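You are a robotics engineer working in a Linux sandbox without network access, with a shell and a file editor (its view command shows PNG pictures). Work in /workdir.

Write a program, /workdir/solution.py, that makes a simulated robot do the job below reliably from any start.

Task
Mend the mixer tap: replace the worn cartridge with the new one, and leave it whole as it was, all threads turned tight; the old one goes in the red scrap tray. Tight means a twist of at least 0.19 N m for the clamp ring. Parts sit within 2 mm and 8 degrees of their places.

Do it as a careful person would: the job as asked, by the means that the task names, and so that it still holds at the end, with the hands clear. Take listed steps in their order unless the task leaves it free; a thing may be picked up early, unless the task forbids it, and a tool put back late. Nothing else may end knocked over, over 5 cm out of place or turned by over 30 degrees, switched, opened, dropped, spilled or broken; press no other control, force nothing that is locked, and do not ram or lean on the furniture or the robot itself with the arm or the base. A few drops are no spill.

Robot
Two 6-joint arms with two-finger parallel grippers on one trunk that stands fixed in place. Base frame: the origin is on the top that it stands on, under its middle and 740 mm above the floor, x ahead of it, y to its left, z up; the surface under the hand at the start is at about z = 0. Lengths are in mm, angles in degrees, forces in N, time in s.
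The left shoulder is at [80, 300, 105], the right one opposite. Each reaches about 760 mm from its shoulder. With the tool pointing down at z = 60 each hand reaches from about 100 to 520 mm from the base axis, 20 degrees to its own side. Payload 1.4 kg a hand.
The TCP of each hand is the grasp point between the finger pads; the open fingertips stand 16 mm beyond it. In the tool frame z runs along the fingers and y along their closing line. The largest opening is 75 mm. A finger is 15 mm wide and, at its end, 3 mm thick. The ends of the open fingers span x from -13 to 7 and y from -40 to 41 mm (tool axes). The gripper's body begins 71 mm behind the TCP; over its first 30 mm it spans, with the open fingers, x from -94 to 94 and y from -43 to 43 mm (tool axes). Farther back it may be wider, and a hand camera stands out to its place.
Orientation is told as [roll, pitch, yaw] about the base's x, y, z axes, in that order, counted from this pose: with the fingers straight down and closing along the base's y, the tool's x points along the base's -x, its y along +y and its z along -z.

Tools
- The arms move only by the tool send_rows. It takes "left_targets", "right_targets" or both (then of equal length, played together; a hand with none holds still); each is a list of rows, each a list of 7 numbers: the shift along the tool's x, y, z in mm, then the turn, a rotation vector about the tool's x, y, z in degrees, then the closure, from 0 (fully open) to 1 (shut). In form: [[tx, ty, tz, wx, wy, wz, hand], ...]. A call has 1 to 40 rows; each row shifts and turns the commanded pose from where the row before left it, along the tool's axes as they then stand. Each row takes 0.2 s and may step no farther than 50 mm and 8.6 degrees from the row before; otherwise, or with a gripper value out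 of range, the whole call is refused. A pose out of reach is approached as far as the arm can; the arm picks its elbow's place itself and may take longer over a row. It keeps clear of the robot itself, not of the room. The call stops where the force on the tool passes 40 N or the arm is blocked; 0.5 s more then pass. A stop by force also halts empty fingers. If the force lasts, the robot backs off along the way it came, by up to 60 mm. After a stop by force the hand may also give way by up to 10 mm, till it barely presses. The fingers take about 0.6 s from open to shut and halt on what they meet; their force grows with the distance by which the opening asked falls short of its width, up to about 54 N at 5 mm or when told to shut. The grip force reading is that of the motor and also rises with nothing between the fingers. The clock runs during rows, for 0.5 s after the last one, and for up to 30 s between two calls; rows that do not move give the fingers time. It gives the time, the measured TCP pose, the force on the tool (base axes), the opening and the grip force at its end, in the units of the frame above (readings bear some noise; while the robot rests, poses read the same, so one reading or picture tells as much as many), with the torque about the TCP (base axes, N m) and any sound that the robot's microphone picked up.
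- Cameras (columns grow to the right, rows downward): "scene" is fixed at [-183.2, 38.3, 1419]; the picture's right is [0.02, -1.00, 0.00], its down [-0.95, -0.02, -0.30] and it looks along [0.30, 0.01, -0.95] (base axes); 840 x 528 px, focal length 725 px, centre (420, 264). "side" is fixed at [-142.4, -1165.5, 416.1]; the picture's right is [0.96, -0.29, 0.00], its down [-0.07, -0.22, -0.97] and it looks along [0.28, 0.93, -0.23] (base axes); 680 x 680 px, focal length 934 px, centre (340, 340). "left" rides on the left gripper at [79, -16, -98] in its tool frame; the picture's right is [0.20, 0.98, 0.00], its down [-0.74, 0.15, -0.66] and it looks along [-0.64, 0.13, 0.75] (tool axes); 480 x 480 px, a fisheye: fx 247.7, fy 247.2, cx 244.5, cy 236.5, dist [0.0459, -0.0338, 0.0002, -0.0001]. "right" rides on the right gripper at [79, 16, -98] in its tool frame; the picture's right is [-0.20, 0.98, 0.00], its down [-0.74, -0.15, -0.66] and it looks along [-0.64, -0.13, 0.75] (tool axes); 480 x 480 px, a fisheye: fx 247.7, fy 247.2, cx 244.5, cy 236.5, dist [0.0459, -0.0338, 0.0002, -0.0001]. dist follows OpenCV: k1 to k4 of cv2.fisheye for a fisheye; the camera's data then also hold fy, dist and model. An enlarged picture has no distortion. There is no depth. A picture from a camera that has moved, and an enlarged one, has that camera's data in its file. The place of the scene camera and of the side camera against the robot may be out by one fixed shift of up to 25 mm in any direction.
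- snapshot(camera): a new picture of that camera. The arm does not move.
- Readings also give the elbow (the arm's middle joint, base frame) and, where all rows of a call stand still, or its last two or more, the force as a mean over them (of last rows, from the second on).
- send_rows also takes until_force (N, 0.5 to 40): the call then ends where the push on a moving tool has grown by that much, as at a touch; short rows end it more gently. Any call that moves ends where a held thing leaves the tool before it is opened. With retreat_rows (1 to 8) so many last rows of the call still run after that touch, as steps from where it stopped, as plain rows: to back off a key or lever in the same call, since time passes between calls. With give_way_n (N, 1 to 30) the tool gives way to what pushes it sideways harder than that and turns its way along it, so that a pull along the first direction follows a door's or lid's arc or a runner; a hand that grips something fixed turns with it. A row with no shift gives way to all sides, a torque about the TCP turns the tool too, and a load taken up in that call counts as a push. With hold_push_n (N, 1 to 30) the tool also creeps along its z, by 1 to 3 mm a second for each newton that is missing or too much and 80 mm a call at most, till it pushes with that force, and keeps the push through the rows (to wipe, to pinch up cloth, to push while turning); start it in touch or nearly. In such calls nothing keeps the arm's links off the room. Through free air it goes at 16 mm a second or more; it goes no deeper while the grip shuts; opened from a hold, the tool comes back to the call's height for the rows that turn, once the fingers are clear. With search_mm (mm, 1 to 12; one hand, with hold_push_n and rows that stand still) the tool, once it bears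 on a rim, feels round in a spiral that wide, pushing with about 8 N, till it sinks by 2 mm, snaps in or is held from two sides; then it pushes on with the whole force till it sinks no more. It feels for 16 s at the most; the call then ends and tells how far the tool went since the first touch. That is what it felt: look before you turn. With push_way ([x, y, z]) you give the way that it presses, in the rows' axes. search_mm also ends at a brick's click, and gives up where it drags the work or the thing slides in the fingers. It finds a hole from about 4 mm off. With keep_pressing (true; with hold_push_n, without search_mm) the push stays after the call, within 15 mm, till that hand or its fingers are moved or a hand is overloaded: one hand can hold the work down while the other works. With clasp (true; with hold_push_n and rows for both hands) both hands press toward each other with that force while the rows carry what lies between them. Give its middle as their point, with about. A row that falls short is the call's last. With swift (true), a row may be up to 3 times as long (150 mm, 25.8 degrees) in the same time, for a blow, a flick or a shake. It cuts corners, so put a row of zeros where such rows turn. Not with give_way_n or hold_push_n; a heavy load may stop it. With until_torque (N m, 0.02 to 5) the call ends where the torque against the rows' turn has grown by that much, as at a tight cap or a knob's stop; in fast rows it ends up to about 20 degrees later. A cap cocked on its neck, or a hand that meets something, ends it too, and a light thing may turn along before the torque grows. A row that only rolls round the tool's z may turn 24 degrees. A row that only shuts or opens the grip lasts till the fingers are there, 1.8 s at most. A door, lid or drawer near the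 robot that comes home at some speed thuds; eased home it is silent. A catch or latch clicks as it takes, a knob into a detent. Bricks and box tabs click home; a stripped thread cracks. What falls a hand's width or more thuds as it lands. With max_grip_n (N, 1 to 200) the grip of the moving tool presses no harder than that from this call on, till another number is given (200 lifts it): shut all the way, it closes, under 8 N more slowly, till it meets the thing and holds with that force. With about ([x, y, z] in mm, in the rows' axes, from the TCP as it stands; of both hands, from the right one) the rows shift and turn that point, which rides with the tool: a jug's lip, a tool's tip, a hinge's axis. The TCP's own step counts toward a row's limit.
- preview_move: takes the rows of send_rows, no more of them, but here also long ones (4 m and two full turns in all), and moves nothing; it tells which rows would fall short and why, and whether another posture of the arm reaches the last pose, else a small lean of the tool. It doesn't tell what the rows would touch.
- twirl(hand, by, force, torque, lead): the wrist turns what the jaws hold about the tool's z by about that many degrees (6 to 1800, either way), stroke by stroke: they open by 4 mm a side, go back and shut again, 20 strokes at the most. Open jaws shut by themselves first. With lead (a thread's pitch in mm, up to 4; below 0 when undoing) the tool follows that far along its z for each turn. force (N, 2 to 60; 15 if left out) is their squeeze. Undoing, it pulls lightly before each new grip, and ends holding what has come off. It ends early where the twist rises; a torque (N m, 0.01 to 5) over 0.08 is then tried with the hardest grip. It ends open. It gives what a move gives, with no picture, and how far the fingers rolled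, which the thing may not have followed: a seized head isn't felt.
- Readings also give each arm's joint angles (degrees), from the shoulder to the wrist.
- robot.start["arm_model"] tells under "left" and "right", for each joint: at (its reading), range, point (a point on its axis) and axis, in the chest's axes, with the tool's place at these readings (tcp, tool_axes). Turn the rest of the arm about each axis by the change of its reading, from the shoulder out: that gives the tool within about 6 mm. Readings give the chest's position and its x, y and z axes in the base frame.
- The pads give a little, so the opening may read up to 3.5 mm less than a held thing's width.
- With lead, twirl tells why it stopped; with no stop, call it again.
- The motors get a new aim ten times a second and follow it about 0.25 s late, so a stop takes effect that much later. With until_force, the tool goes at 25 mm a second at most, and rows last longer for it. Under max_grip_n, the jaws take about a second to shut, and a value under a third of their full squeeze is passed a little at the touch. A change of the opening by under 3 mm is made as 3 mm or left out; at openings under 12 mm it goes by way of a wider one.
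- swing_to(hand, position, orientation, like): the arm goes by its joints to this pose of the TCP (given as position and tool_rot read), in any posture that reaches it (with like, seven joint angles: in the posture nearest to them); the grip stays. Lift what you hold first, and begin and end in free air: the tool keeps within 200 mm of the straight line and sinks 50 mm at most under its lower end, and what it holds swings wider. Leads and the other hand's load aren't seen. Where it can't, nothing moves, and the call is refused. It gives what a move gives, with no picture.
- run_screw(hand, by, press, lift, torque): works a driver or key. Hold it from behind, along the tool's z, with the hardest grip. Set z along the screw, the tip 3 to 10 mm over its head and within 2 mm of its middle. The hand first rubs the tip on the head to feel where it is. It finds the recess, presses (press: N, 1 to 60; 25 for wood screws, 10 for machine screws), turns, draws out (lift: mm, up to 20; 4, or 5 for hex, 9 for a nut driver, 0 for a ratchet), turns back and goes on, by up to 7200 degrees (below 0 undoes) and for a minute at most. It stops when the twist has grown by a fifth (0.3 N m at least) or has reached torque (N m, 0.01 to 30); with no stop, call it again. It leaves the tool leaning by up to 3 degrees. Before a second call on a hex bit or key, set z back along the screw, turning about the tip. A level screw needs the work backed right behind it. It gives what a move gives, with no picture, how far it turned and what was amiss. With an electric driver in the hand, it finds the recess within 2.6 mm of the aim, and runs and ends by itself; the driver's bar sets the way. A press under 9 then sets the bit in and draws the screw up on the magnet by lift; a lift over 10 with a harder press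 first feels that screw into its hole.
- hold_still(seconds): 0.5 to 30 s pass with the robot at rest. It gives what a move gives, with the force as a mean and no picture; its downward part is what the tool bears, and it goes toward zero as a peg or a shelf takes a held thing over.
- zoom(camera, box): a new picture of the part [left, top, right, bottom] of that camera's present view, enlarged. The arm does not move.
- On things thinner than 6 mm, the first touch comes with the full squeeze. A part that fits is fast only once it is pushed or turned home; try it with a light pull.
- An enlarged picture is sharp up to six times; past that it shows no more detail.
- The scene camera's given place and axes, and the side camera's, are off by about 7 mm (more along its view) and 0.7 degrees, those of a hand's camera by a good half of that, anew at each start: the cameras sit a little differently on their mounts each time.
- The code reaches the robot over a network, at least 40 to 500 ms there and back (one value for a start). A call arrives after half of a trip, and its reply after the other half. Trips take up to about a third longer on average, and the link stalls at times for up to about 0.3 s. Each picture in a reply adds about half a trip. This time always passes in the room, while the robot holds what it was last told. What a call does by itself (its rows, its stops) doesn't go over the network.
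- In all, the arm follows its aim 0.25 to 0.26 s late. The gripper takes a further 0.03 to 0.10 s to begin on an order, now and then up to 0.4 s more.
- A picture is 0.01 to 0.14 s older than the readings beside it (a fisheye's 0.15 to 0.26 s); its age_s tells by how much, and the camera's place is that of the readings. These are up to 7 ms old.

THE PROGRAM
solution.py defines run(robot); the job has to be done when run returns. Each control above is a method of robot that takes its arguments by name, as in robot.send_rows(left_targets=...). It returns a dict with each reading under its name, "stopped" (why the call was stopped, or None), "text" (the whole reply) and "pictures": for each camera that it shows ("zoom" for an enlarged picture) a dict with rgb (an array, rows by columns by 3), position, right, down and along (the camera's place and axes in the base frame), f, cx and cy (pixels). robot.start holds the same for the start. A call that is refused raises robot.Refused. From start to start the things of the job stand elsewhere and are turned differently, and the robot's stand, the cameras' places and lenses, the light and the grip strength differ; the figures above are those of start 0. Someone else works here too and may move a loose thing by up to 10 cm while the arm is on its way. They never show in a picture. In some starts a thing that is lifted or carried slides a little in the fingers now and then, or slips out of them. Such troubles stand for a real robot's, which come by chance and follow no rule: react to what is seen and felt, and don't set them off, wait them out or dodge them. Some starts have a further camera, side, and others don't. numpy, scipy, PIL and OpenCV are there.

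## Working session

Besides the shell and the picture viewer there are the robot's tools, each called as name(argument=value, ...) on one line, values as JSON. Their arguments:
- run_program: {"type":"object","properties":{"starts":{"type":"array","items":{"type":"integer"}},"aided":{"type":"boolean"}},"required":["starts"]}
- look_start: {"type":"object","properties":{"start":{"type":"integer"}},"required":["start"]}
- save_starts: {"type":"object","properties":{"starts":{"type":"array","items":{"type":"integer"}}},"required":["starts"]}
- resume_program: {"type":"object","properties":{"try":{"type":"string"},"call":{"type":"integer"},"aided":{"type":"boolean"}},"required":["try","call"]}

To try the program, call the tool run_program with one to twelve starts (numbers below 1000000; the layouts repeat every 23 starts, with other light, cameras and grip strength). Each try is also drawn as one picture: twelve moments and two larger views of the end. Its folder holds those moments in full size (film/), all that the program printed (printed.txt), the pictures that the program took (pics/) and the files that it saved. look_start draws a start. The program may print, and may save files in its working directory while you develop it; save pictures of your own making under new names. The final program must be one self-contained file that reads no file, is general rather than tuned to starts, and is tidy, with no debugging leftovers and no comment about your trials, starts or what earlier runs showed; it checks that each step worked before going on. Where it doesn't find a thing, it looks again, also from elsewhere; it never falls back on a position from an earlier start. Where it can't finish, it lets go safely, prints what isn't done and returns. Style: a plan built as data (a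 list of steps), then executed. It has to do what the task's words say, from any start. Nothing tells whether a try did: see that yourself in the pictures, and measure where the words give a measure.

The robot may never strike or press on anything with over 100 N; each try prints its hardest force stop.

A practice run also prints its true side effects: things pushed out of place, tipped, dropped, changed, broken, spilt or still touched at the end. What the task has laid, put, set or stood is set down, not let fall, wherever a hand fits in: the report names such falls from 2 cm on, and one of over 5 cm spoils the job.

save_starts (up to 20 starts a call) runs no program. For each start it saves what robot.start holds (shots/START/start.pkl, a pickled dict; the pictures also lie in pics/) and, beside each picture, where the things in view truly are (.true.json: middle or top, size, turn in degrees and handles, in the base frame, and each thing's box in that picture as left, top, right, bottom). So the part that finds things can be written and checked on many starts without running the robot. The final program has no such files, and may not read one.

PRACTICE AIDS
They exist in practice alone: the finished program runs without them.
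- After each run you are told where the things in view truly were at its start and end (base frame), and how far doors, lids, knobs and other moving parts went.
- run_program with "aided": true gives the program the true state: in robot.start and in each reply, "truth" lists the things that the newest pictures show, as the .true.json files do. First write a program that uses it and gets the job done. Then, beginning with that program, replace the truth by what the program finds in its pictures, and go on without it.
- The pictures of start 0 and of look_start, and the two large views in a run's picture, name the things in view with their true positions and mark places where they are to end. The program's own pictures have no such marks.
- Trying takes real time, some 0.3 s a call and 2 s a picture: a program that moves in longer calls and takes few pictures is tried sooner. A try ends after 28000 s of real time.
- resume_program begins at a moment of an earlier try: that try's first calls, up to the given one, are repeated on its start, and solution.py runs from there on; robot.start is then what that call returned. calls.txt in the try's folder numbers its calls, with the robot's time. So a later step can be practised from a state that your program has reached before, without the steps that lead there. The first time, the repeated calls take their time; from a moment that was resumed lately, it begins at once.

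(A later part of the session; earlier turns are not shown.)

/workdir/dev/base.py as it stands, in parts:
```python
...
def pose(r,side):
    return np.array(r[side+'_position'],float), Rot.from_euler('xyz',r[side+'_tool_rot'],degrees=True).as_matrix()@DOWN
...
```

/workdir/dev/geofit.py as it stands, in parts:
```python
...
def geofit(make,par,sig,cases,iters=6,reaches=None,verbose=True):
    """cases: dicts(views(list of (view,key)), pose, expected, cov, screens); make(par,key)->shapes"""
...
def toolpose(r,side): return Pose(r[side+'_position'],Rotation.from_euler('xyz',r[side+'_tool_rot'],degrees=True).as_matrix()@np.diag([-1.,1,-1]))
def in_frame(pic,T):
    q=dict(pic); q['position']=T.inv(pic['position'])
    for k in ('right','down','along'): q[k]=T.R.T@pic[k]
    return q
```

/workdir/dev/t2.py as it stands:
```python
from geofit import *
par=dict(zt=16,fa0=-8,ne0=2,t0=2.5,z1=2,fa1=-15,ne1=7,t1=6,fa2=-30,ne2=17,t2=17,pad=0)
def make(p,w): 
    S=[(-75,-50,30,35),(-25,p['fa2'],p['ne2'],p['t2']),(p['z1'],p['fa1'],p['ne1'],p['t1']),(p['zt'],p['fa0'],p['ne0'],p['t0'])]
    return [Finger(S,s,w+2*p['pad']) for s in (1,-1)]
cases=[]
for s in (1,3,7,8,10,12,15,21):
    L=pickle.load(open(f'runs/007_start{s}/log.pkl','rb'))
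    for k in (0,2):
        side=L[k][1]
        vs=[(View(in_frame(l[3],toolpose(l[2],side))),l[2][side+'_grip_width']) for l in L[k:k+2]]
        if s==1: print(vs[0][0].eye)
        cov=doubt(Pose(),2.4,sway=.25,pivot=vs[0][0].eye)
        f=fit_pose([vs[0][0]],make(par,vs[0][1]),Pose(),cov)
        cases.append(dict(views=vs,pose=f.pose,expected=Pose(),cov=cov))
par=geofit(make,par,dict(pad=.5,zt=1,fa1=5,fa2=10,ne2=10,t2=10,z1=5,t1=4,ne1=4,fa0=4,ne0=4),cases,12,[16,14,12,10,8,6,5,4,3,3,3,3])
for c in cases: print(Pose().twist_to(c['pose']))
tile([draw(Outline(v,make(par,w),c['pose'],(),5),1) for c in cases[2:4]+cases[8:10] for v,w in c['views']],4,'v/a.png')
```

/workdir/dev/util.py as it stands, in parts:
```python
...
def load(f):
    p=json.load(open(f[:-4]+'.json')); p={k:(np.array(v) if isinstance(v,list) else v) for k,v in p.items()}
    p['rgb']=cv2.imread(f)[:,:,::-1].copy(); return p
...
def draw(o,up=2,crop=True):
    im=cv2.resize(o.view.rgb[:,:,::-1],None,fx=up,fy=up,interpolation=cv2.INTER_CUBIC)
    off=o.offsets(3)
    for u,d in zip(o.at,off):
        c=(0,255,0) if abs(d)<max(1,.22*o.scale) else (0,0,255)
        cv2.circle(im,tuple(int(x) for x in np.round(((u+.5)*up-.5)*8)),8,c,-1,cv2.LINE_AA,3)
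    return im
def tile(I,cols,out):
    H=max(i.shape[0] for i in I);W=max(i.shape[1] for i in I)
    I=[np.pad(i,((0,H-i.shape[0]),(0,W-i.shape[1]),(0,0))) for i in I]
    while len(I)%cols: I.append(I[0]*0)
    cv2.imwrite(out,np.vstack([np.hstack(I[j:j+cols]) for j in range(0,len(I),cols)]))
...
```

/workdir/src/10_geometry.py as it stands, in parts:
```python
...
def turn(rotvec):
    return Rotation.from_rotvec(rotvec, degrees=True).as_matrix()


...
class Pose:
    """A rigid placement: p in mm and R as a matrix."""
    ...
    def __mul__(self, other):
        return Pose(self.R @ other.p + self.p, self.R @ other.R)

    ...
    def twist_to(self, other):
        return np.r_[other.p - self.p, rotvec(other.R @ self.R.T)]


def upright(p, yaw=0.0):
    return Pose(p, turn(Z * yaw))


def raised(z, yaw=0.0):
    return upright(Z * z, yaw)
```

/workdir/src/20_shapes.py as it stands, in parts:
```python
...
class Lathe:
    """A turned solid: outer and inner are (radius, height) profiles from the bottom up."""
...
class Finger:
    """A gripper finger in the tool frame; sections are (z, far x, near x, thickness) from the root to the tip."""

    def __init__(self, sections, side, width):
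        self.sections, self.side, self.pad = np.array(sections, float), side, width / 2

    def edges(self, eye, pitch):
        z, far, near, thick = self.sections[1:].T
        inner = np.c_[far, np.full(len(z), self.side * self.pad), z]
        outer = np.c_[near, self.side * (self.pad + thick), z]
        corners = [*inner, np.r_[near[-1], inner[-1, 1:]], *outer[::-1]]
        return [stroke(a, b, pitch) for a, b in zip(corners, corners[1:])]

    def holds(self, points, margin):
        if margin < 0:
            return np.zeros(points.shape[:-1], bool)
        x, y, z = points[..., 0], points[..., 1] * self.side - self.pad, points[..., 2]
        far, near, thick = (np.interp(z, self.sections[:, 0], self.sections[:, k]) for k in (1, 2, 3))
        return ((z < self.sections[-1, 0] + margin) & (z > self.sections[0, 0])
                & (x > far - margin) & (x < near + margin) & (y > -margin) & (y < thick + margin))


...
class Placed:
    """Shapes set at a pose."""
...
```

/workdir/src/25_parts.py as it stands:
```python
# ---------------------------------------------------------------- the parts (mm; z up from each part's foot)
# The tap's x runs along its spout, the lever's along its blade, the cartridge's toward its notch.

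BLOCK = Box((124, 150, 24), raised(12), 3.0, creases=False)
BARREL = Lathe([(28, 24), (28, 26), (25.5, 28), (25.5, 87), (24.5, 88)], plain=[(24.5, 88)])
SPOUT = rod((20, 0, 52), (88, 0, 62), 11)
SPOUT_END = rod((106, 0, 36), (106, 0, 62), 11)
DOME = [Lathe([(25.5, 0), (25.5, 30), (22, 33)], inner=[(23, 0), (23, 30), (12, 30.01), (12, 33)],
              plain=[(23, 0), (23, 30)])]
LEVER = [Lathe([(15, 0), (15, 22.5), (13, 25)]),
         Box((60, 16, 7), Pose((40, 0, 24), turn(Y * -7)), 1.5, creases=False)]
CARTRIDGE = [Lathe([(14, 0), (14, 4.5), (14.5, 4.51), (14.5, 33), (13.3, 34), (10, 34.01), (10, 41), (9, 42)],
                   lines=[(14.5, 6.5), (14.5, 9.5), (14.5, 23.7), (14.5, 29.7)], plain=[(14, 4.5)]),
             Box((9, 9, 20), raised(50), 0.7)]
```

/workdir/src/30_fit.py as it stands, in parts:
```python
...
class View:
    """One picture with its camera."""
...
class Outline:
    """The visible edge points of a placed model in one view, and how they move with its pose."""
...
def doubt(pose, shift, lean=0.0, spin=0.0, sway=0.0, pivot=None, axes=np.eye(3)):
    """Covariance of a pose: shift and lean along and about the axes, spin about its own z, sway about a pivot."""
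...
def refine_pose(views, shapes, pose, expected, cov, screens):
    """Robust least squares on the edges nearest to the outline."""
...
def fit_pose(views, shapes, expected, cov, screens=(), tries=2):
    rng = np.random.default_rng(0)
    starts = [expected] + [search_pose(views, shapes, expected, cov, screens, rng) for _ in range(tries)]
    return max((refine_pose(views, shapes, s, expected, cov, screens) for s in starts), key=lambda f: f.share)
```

View /workdir/v/a.png

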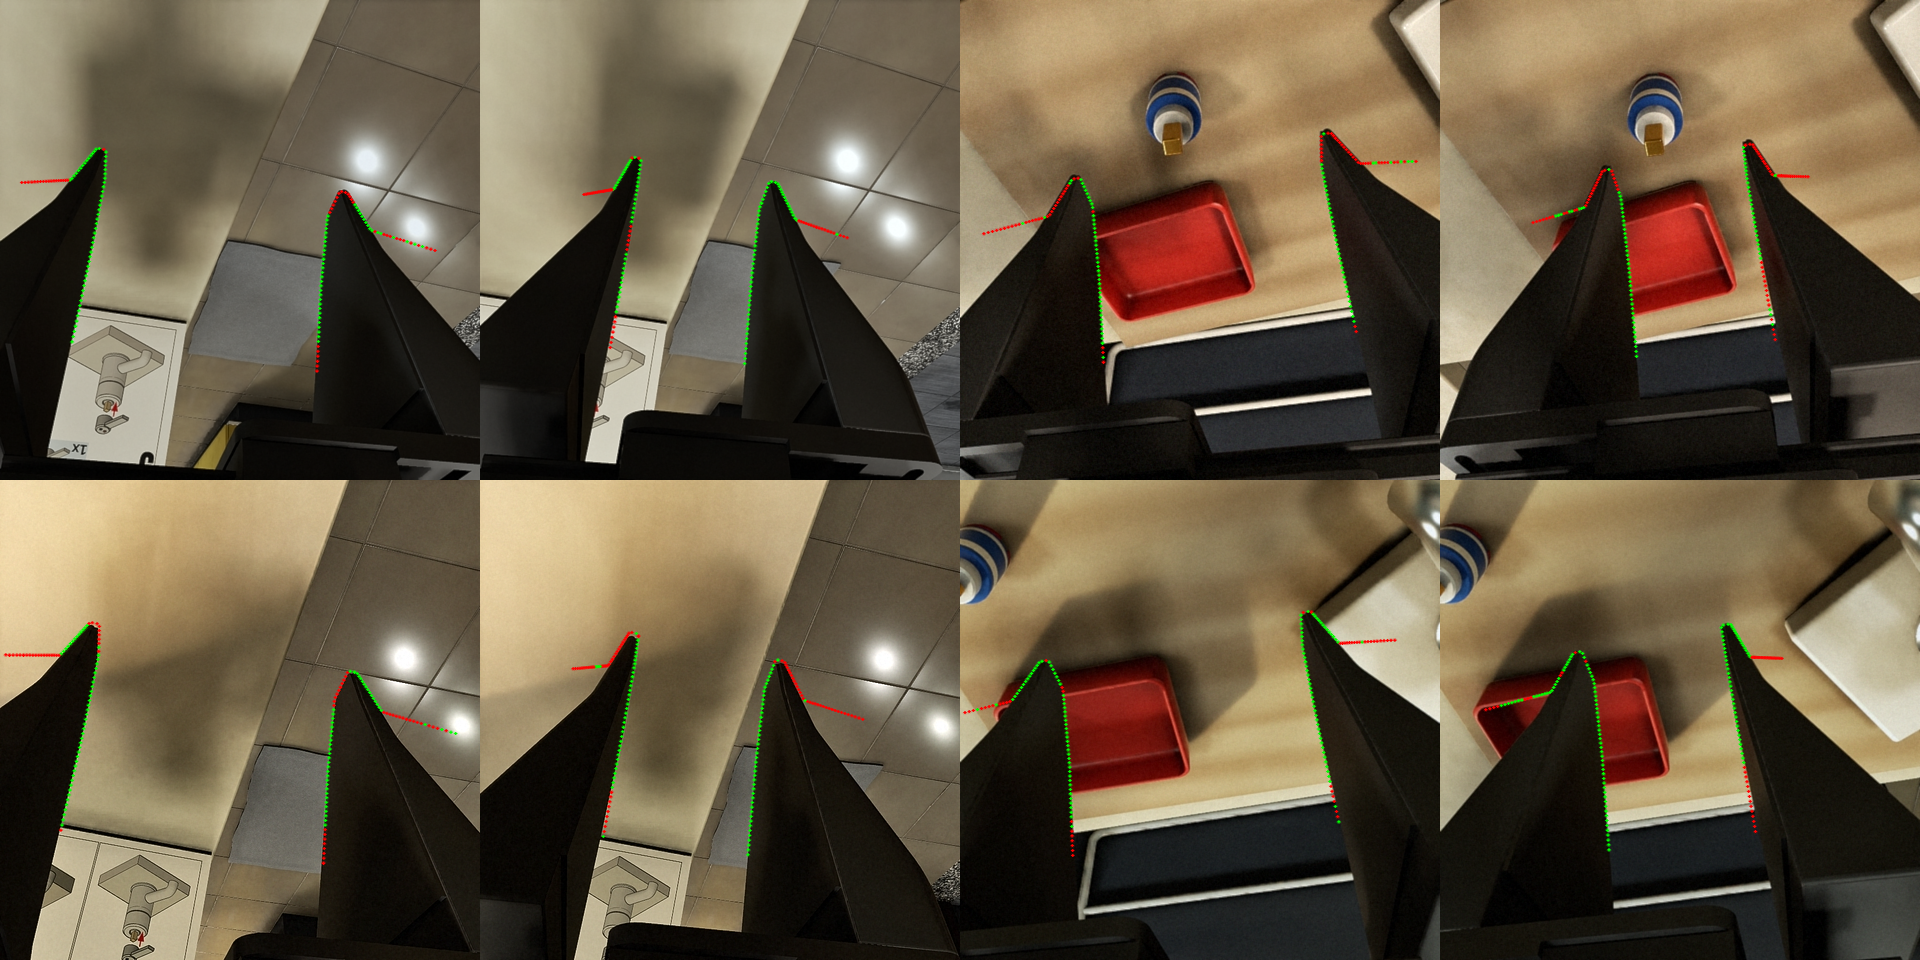

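```bash
cd /workdir; cat > dev/t3.py <<'EOF'
from geofit import *
L=pickle.load(open(f'runs/007_start3/log.pkl','rb'))
vs=[(View(in_frame(l[3],toolpose(l[2],'left'))),l[2]['left_grip_width']) for l in L[:2]]
def tri(us,s):
    A=np.zeros((3,3));b=np.zeros(3)
    for (v,w),u in zip(vs,us):
        d=v.ray(np.array(u,float)); M=np.eye(3)-np.outer(d,d); A+=M; b+=M@(v.eye-Y*s*w/2)
    return np.linalg.solve(A,b)
print(tri([(101,149),(157,159)],-1),tri([(56,199),(126,210)],-1),tri([(343,191),(292,182)],1),tri([(378,240),(327,243)],1))
tile([cv2.resize(v.rgb[130:400,:,::-1],None,fx=2,fy=2,interpolation=cv2.INTER_CUBIC).astype(np.float32).__pow__(.5).__mul__(22).clip(0,255).astype(np.uint8) for v,w in vs],2,'v/a.png')
EOF
python3 dev/t3.py
```

```text
[ 2.97 -1.35 17.52] [  6.38  -5.82 -12.5 ] [ 2.63  0.82 18.14] [-5.31 12.62  3.12]
```

View /workdir/v/a.png

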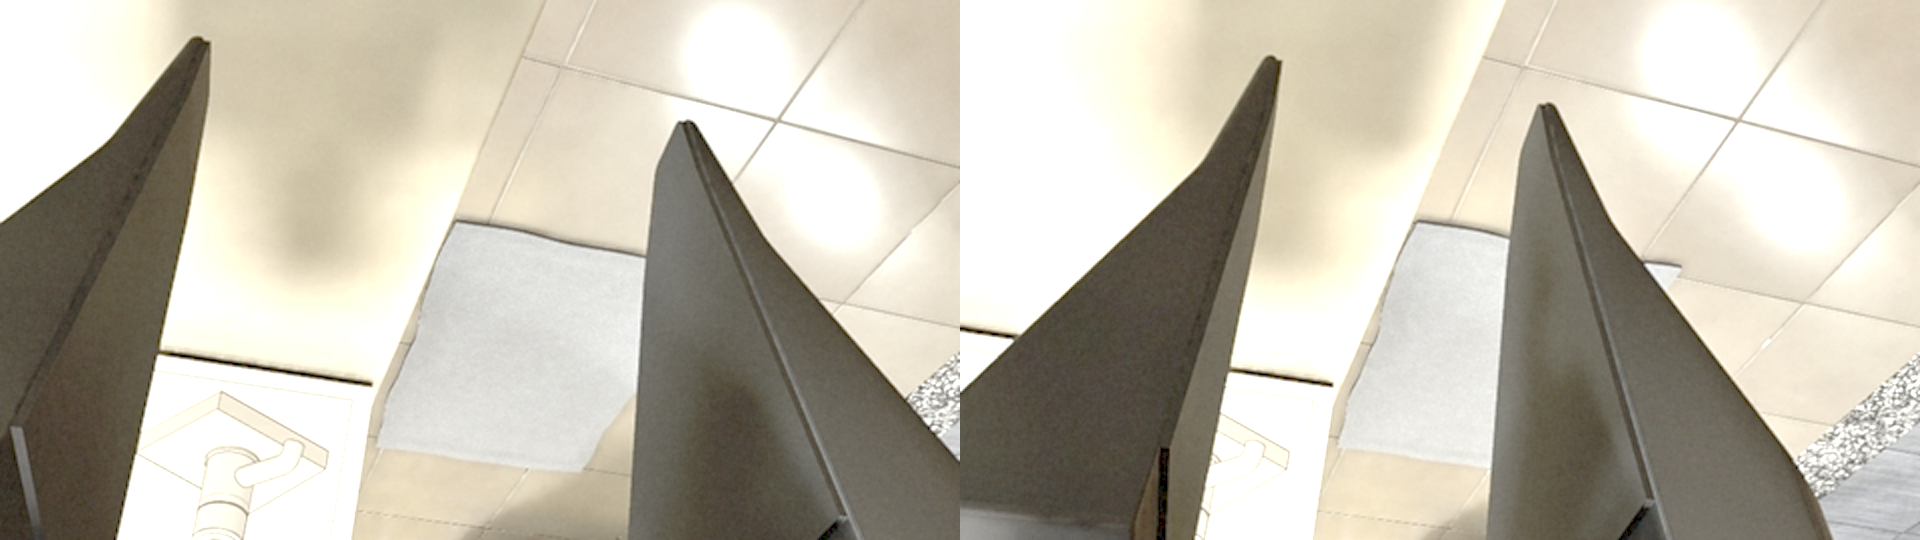

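```bash
cd /workdir; python3 - <<'EOF'
s=open('dev/t2.py').read()
s=s.replace("par=dict(zt=16,fa0=-8,ne0=2,t0=2.5,z1=2,fa1=-15,ne1=7,t1=6,fa2=-30,ne2=17,t2=17,pad=0)","par=dict(zt=17,fa0=-8,ne0=2.5,t0=2.5,z1=-10,ne1=6.5,t1=6,fa2=-36,ne2=11,t2=16,pad=0)")
s=s.replace("S=[(-75,-50,30,35),(-25,p['fa2'],p['ne2'],p['t2']),(p['z1'],p['fa1'],p['ne1'],p['t1'])","S=[(-75,-50,30,35),(-38,p['fa2'],p['ne2'],p['t2']),(p['z1'],np.interp(p['z1'],[-38,p['zt']],[p['fa2'],p['fa0']]),p['ne1'],p['t1'])")
s=s.replace("[16,14,12,10,8,6,5,4,3,3,3,3])","[16,14,12,10,8,6,5,4,3,3,3,3])\nfor c in cases: c['pose']=fit_pose([c['views'][0][0]],make(par,c['views'][0][1]),Pose(),c['cov']).pose\npar=geofit(make,par,dict(zt=.1),cases,8,[6,5,4,4,3,3,3,3])")
s=s.replace("for c in cases: print(Pose().twist_to(c['pose']))","T=np.array([Pose().twist_to(c['pose']) for c in cases]); print(T.mean(0),T.std(0))")
open('dev/t2.py','w').write(s)
EOF
python3 dev/t2.py | grep -v '^[0-6] share'
```

```text
[ 78.92 -16.   -97.76]
[ 78.25  16.7  -97.88]
7 share 0.811
8 share 0.811
9 share 0.810
10 share 0.809
11 share 0.807
zt=18.36(0.52), fa0=-9.62(0.61), ne0=4.01(0.60), t0=2.53(0.05), z1=-11.15(0.55), ne1=5.53(0.59), t1=6.85(0.07), fa2=-48.10(0.70), ne2=6.36(0.60), t2=17.40(0.24), pad=0.57(0.03)
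7 share 0.756
zt=18.40(0.10), fa0=-9.74(0.53), ne0=3.77(0.52), t0=2.54(0.05), z1=-11.02(0.26), ne1=5.24(0.51), t1=6.87(0.07), fa2=-48.56(0.52), ne2=5.97(0.52), t2=17.53(0.16), pad=0.47(0.03)
[-0.18  0.51  0.76 -0.07  0.01  0.  ] [3.01 2.67 3.31 0.4  0.14 0.35]
```

View /workdir/v/a.png

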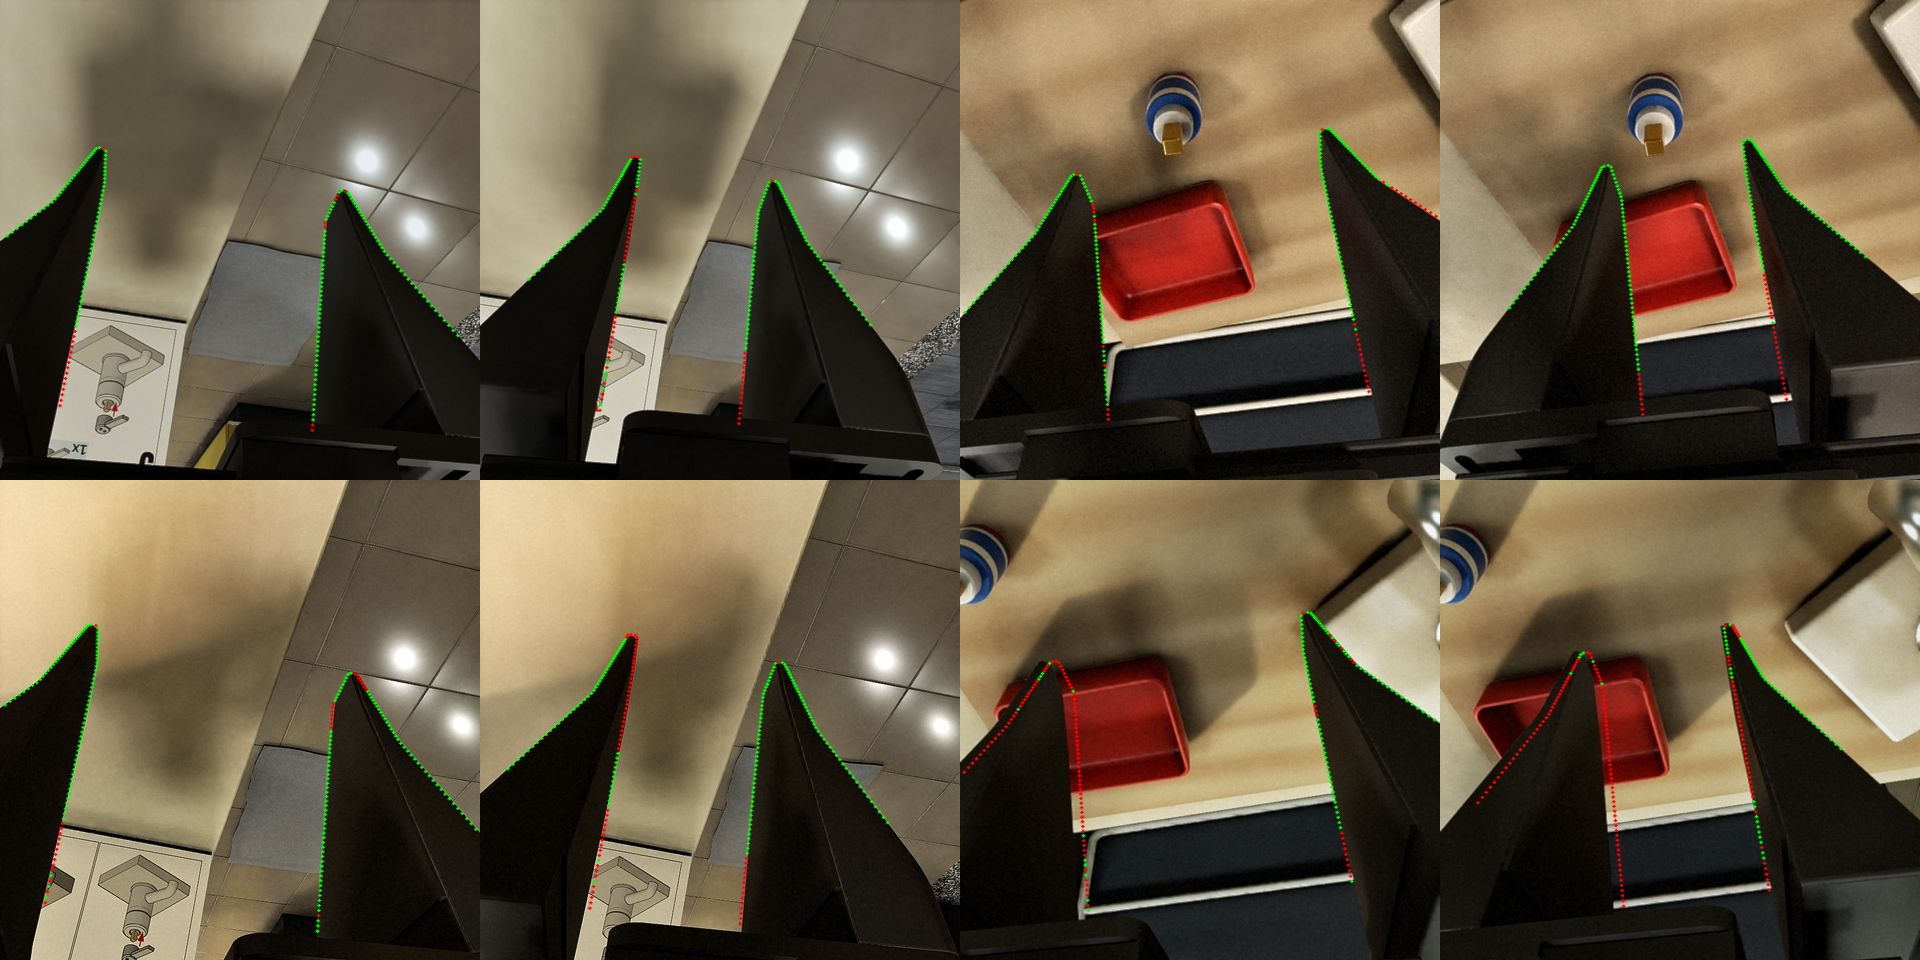

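```bash
cd /workdir; python3 - <<'EOF'
s=open('src/20_shapes.py').read()
s=s.replace("sections are (z, far x, near x, thickness) from the root to the tip","sections are (z, far x, near x, inner y, outer y) from root to tip")
s=s.replace("""        z, far, near, thick = self.sections[1:].T
        inner = np.c_[far, np.full(len(z), self.side * self.pad), z]
        outer = np.c_[near, self.side * (self.pad + thick), z]""","""        z, far, near, face, back = self.sections[1:].T
        inner = np.c_[far, self.side * (self.pad + face), z]
        outer = np.c_[near, self.side * (self.pad + back), z]""")
s=s.replace("far, near, thick = (np.interp(z, self.sections[:, 0], self.sections[:, k]) for k in (1, 2, 3))","far, near, face, back = (np.interp(z, self.sections[:, 0], self.sections[:, k]) for k in (1, 2, 3, 4))")
s=s.replace("(y > -margin) & (y < thick + margin)","(y > face - margin) & (y < back + margin)")
open('src/20_shapes.py','w').write(s)
EOF
cat > dev/t2.py <<'EOF'
from geofit import *
par=dict(zt=17.5,fa0=-9,ne0=3.8,t0=3,z1=-11.5,ne1=5.5,t1=7.3,fa2=-38,ne2=6.4,t2=15,p0=.3,p2=1)
def make(p,w): 
    I=lambda a,b: np.interp(p['z1'],[-30,p['zt']],[a,b])
    S=[(-75,-50,30,1,35),(-30,p['fa2'],p['ne2'],p['p2'],p['t2']),(p['z1'],I(p['fa2'],p['fa0']),p['ne1'],I(p['p2'],p['p0']),p['t1']),(p['zt'],p['fa0'],p['ne0'],p['p0'],p['t0'])]
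    return [Finger(S,s,w) for s in (1,-1)]
cases=[]
for s in (1,3,7,8,10,12,15,21):
    L=pickle.load(open(f'runs/007_start{s}/log.pkl','rb'))
    for k in (0,2):
        side=L[k][1]
        vs=[(View(in_frame(l[3],toolpose(l[2],side))),l[2][side+'_grip_width']) for l in L[k:k+2]]
        cov=doubt(Pose(),4,sway=.35,pivot=vs[0][0].eye)
        cases.append(dict(views=vs,expected=Pose(),cov=cov))
for k in range(2):
    for c in cases:
        f=fit_pose([c['views'][0][0]],make(par,c['views'][0][1]),Pose(),c['cov'],tries=4); c['pose']=f.pose; print('%.2f'%f.share,end=' ')
    par=geofit(make,par,dict(zt=.7,fa2=6),cases,8,[8,6,5,4,4,3,3,3,3],False)
T=np.array([Pose().twist_to(c['pose']) for c in cases]); print(T.mean(0),T.std(0))
for c in cases:
    print([('%.2f'%f.share,f.pose.p-c['pose'].p) for f in [fit_pose([v],make(par,w),Pose(),c['cov'],tries=3) for v,w in c['views']]])
EOF
python3 dev/t2.py
```

```text
0.65 0.56 0.60 0.56 0.54 0.58 0.60 0.65 0.64 0.64 0.61 0.74 0.61 0.67 0.66 0.63 zt=16.94(0.55), fa0=-8.07(0.72), ne0=5.15(0.72), t0=2.71(0.06), z1=-9.77(0.59), ne1=5.11(0.71), t1=7.55(0.07), fa2=-48.28(0.89), ne2=5.41(0.72), t2=15.75(0.27), p0=-0.14(0.04), p2=1.78(0.06)
0.94 0.92 0.94 0.91 0.93 0.94 0.92 0.95 0.93 0.87 0.94 0.90 0.95 0.93 0.94 0.92 zt=16.58(0.41), fa0=-8.08(0.72), ne0=5.14(0.71), t0=2.70(0.06), z1=-10.07(0.39), ne1=5.06(0.71), t1=7.56(0.07), fa2=-48.13(0.82), ne2=5.34(0.72), t2=15.65(0.22), p0=-0.16(0.04), p2=1.79(0.05)
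[-0.06  0.52 -0.12 -0.1  -0.02 -0.06] [3.83 2.68 4.16 0.32 0.18 0.28]
[('0.94', array([ 0.13,  0.13, -0.06])), ('0.86', array([-0.  , -0.04, -0.23]))]
[('0.92', array([-0.1 ,  0.2 ,  0.15])), ('0.92', array([-0.06,  0.01,  0.09]))]
[('0.94', array([-0.08, -0.16,  0.46])), ('0.94', array([-0.12,  0.01, -0.14]))]
[('0.91', array([-0.01, -0.2 , -0.12])), ('0.95', array([ 0.25,  0.04, -0.33]))]
[('0.93', array([-0.01,  0.04,  0.  ])), ('0.96', array([ 0.03, -0.02,  0.  ]))]
[('0.94', array([ 0.05, -0.07,  0.08])), ('0.94', array([-0.25,  0.1 , -0.06]))]
[('0.91', array([-0.02,  0.18, -0.25])), ('0.91', array([ 0.27, -0.08, -0.3 ]))]
[('0.95', array([-0.06,  0.05, -0.01])), ('0.93', array([ 0.06, -0.  , -0.05]))]
[('0.93', array([ 0.1 , -0.08,  0.29])), ('0.92', array([-0.33,  0.02,  0.26]))]
[('0.86', array([-0.09, -0.  , -0.21])), ('0.89', array([ 0.06, -0.01,  0.31]))]
[('0.94', array([ 0.  ,  0.02, -0.08])), ('0.90', array([ 0.07, -0.  , -0.06]))]
[('0.91', array([-0.15,  0.3 ,  0.05])), ('0.90', array([-0.26, -0.08,  0.52]))]
[('0.95', array([-0.01,  0.28, -0.32])), ('0.90', array([ 0.38, -0.13, -0.51]))]
[('0.92', array([-0.03,  0.01,  0.16])), ('0.94', array([ 0.1 ,  0.04, -0.3 ]))]
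[('0.94', array([-0.15, -0.26,  0.27])), ('0.92', array([-0.09,  0.01,  0.08]))]
[('0.92', array([0.04, 0.03, 0.03])), ('0.93', array([-0.32, -0.07,  0.47]))]
```

```bash
cd /workdir; cat >> src/25_parts.py <<'EOF'
FINGER = [(-71, -50, 5.5, 1.8, 35), (-30, -48.1, 5.3, 1.8, 15.7), (-10.1, -31, 5.1, 0.95, 7.6), (16.6, -8.1, 5.1, -0.15, 2.7)]


def fingers(width):
    return [Finger(FINGER, side, width) for side in (1, -1)]


EOF
cat > dev/t4.py <<'EOF'
from geofit import *
par=dict(L=124,W=150,H=24,off=0,rho=3,fr=28,f1=26,f2=28,R=25.5,bz=87,dz=88,d1=30,d2=33,dr=22,lz=122,l1=22.5,l2=25,lr=12.5,hr=15,
  bx=40,bzz=24.5,bw=14,bt=6,ba=7,bl=60,br=1.5,s0=57,s1=60,sr=10,dot=4.5,dotr=2.8)
def make(p,k):
    dots=[Lathe([(p['dotr'],-.01),(p['dotr'],0)],plain=[(p['dotr'],-.01)],at=Pose((0,s*p['dot'],p['l2']+.02))) for s in (1,-1)]
    return [Box((p['L'],p['W'],p['H']),Pose((p['off'],0,p['H']/2)),p['rho'],False),
     Lathe([(p['fr'],p['H']),(p['fr'],p['f1']),(p['R'],p['f2']),(p['R'],p['bz']),(24.5,p['dz'])],plain=[(24.5,p['dz'])]),
     rod((20,0,p['s0']),(85,0,p['s1']),p['sr']),
     Lathe([(25.5,p['dz']),(25.5,p['dz']+p['d1']),(p['dr'],p['dz']+p['d2'])]),
     Placed([Lathe([(p['hr'],0),(p['hr'],p['l1']),(p['lr'],p['l2'])]),Box((p['bl'],p['bw'],p['bt']),Pose((p['bx'],0,p['bzz']),turn(Y*-p['ba'])),p['br'],False),*dots],raised(p['lz']))]
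cases=[]
for s in (1,3,7,8,10,12,15,21):
    L=pickle.load(open(f'runs/007_start{s}/log.pkl','rb'))
    T=toolpose(L[2][2],'right'); v=View(in_frame(L[2][3],T))
    he=fit_pose([v],fingers(75),Pose(),doubt(Pose(),4,sway=.35,pivot=v.eye),tries=3).pose
    for l in L[4:7]:
        T=toolpose(l[2],'right'); vs=[View(in_frame(p,T*he*T.inv)) for p in l[3]]
        d=l[4]['dome cover']; P=upright([*d['centre'][:2],8],d['yaw']-90)
        scr=[Placed(fingers(75),T)]
        cov=doubt(P,8,spin=3,sway=3,pivot=vs[0].eye)
        f=fit_pose(vs[:1],make(par,0),P,cov,scr); f2=refine_pose(vs,make(par,0),f.pose,P,cov,scr)
        E=P*f2.pose.inv
        print(s,'%.2f %.2f'%(f.share,f2.share),T.twist_to(E*T))
        cases.append(dict(views=[(v,0) for v in vs[1:]],pose=f2.pose,expected=P,cov=cov,screens=scr))
par=geofit(make,par,dict(W=.1,dz=.1,s0=5,s1=5),cases,8,[10,8,6,5,4,3,3,3,3],True)
tile([draw(Outline(v,make(par,w),c['pose'],c['screens'],5),1) for c in cases[0:2]+cases[13:15] for v,w in c['views']],4,'v/a.png')
EOF
python3 dev/t4.py
```

```text
1 0.83 0.76 [-1.1  -3.35  0.35 -2.61 -0.81  2.33]
1 0.79 0.71 [-3.12 -1.73  0.04 -2.17 -0.21  2.58]
1 0.82 0.76 [ 0.32 -2.19  1.51 -2.33 -0.79  2.54]
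3 0.81 0.48 [-4.81 -8.75 -0.22 -1.11  1.7  -2.3 ]
3 0.81 0.68 [-2.99 -4.58  0.17 -1.33  1.44 -1.83]
3 0.86 0.73 [-1.96 -8.51 -0.13 -1.53  1.09 -2.28]
7 0.81 0.75 [-2.64 -4.47  0.96 -0.79  0.8  -1.25]
7 0.74 0.72 [-2.34 -1.53  0.78 -0.83  0.97 -1.16]
7 0.85 0.78 [-1.07 -5.47  1.45 -1.01  0.78 -1.17]
8 0.85 0.73 [-0.4  -7.   -2.19 -3.04  2.09  0.  ]
8 0.80 0.70 [-1.13 -4.05 -2.2  -2.95  2.48  0.22]
8 0.88 0.80 [ 2.04 -7.68 -0.84 -3.32  1.77 -0.  ]
10 0.74 0.70 [-2.43 -4.64 -1.05 -0.15  1.61 -0.18]
10 0.73 0.70 [-2.7  -2.03  1.2  -0.28  2.01  0.18]
10 0.78 0.63 [-1.46 -5.82  0.97 -0.75  2.47  0.31]
12 0.74 0.71 [ 3.51 -1.85  2.18 -4.13 -3.29  3.  ]
12 0.71 0.64 [ 0.04 -1.16  0.32 -4.19 -2.11  4.01]
12 0.78 0.73 [ 5.57  1.09  4.2  -3.48 -3.64  3.48]
15 0.82 0.68 [ 1.93 -7.39 -3.37 -4.9   0.97  1.77]
15 0.76 0.75 [-0.88 -5.08 -3.91 -4.51  0.86  2.31]
15 0.86 0.80 [ 3.79 -7.08 -1.02 -4.81  0.17  1.99]
21 0.85 0.71 [-3.74 -6.12  0.33 -0.75  0.42 -5.33]
21 0.79 0.75 [-0.59 -2.21 -0.04 -1.32  0.46 -5.26]
21 0.86 0.73 [-3.3  -9.3   0.73 -1.33  0.07 -5.33]
0 share 0.615
1 share 0.736
2 share 0.798
3 share 0.834
4 share 0.773
5 share 0.785
6 share 0.786
7 share 0.786
L=123.82(0.08), W=150.02(0.08), H=24.42(0.19), off=-0.05(0.03), rho=4.88(0.22), fr=27.99(0.02), f1=26.63(0.16), f2=29.08(0.16), R=25.55(0.01), bz=86.13(0.11), dz=87.93(0.10), d1=30.04(0.04), d2=33.06(0.05), dr=22.50(0.01), lz=122.12(0.11), l1=21.51(0.03), l2=24.18(0.03), lr=12.49(0.01), hr=15.01(0.01), bx=39.26(0.89), bzz=23.47(0.13), bw=13.76(0.06), bt=3.89(0.34), ba=7.94(0.09), bl=59.56(1.79), br=-0.43(0.29), s0=51.82(0.15), s1=63.55(0.26), sr=10.20(0.02), dot=5.01(0.01), dotr=2.94(0.01)
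```

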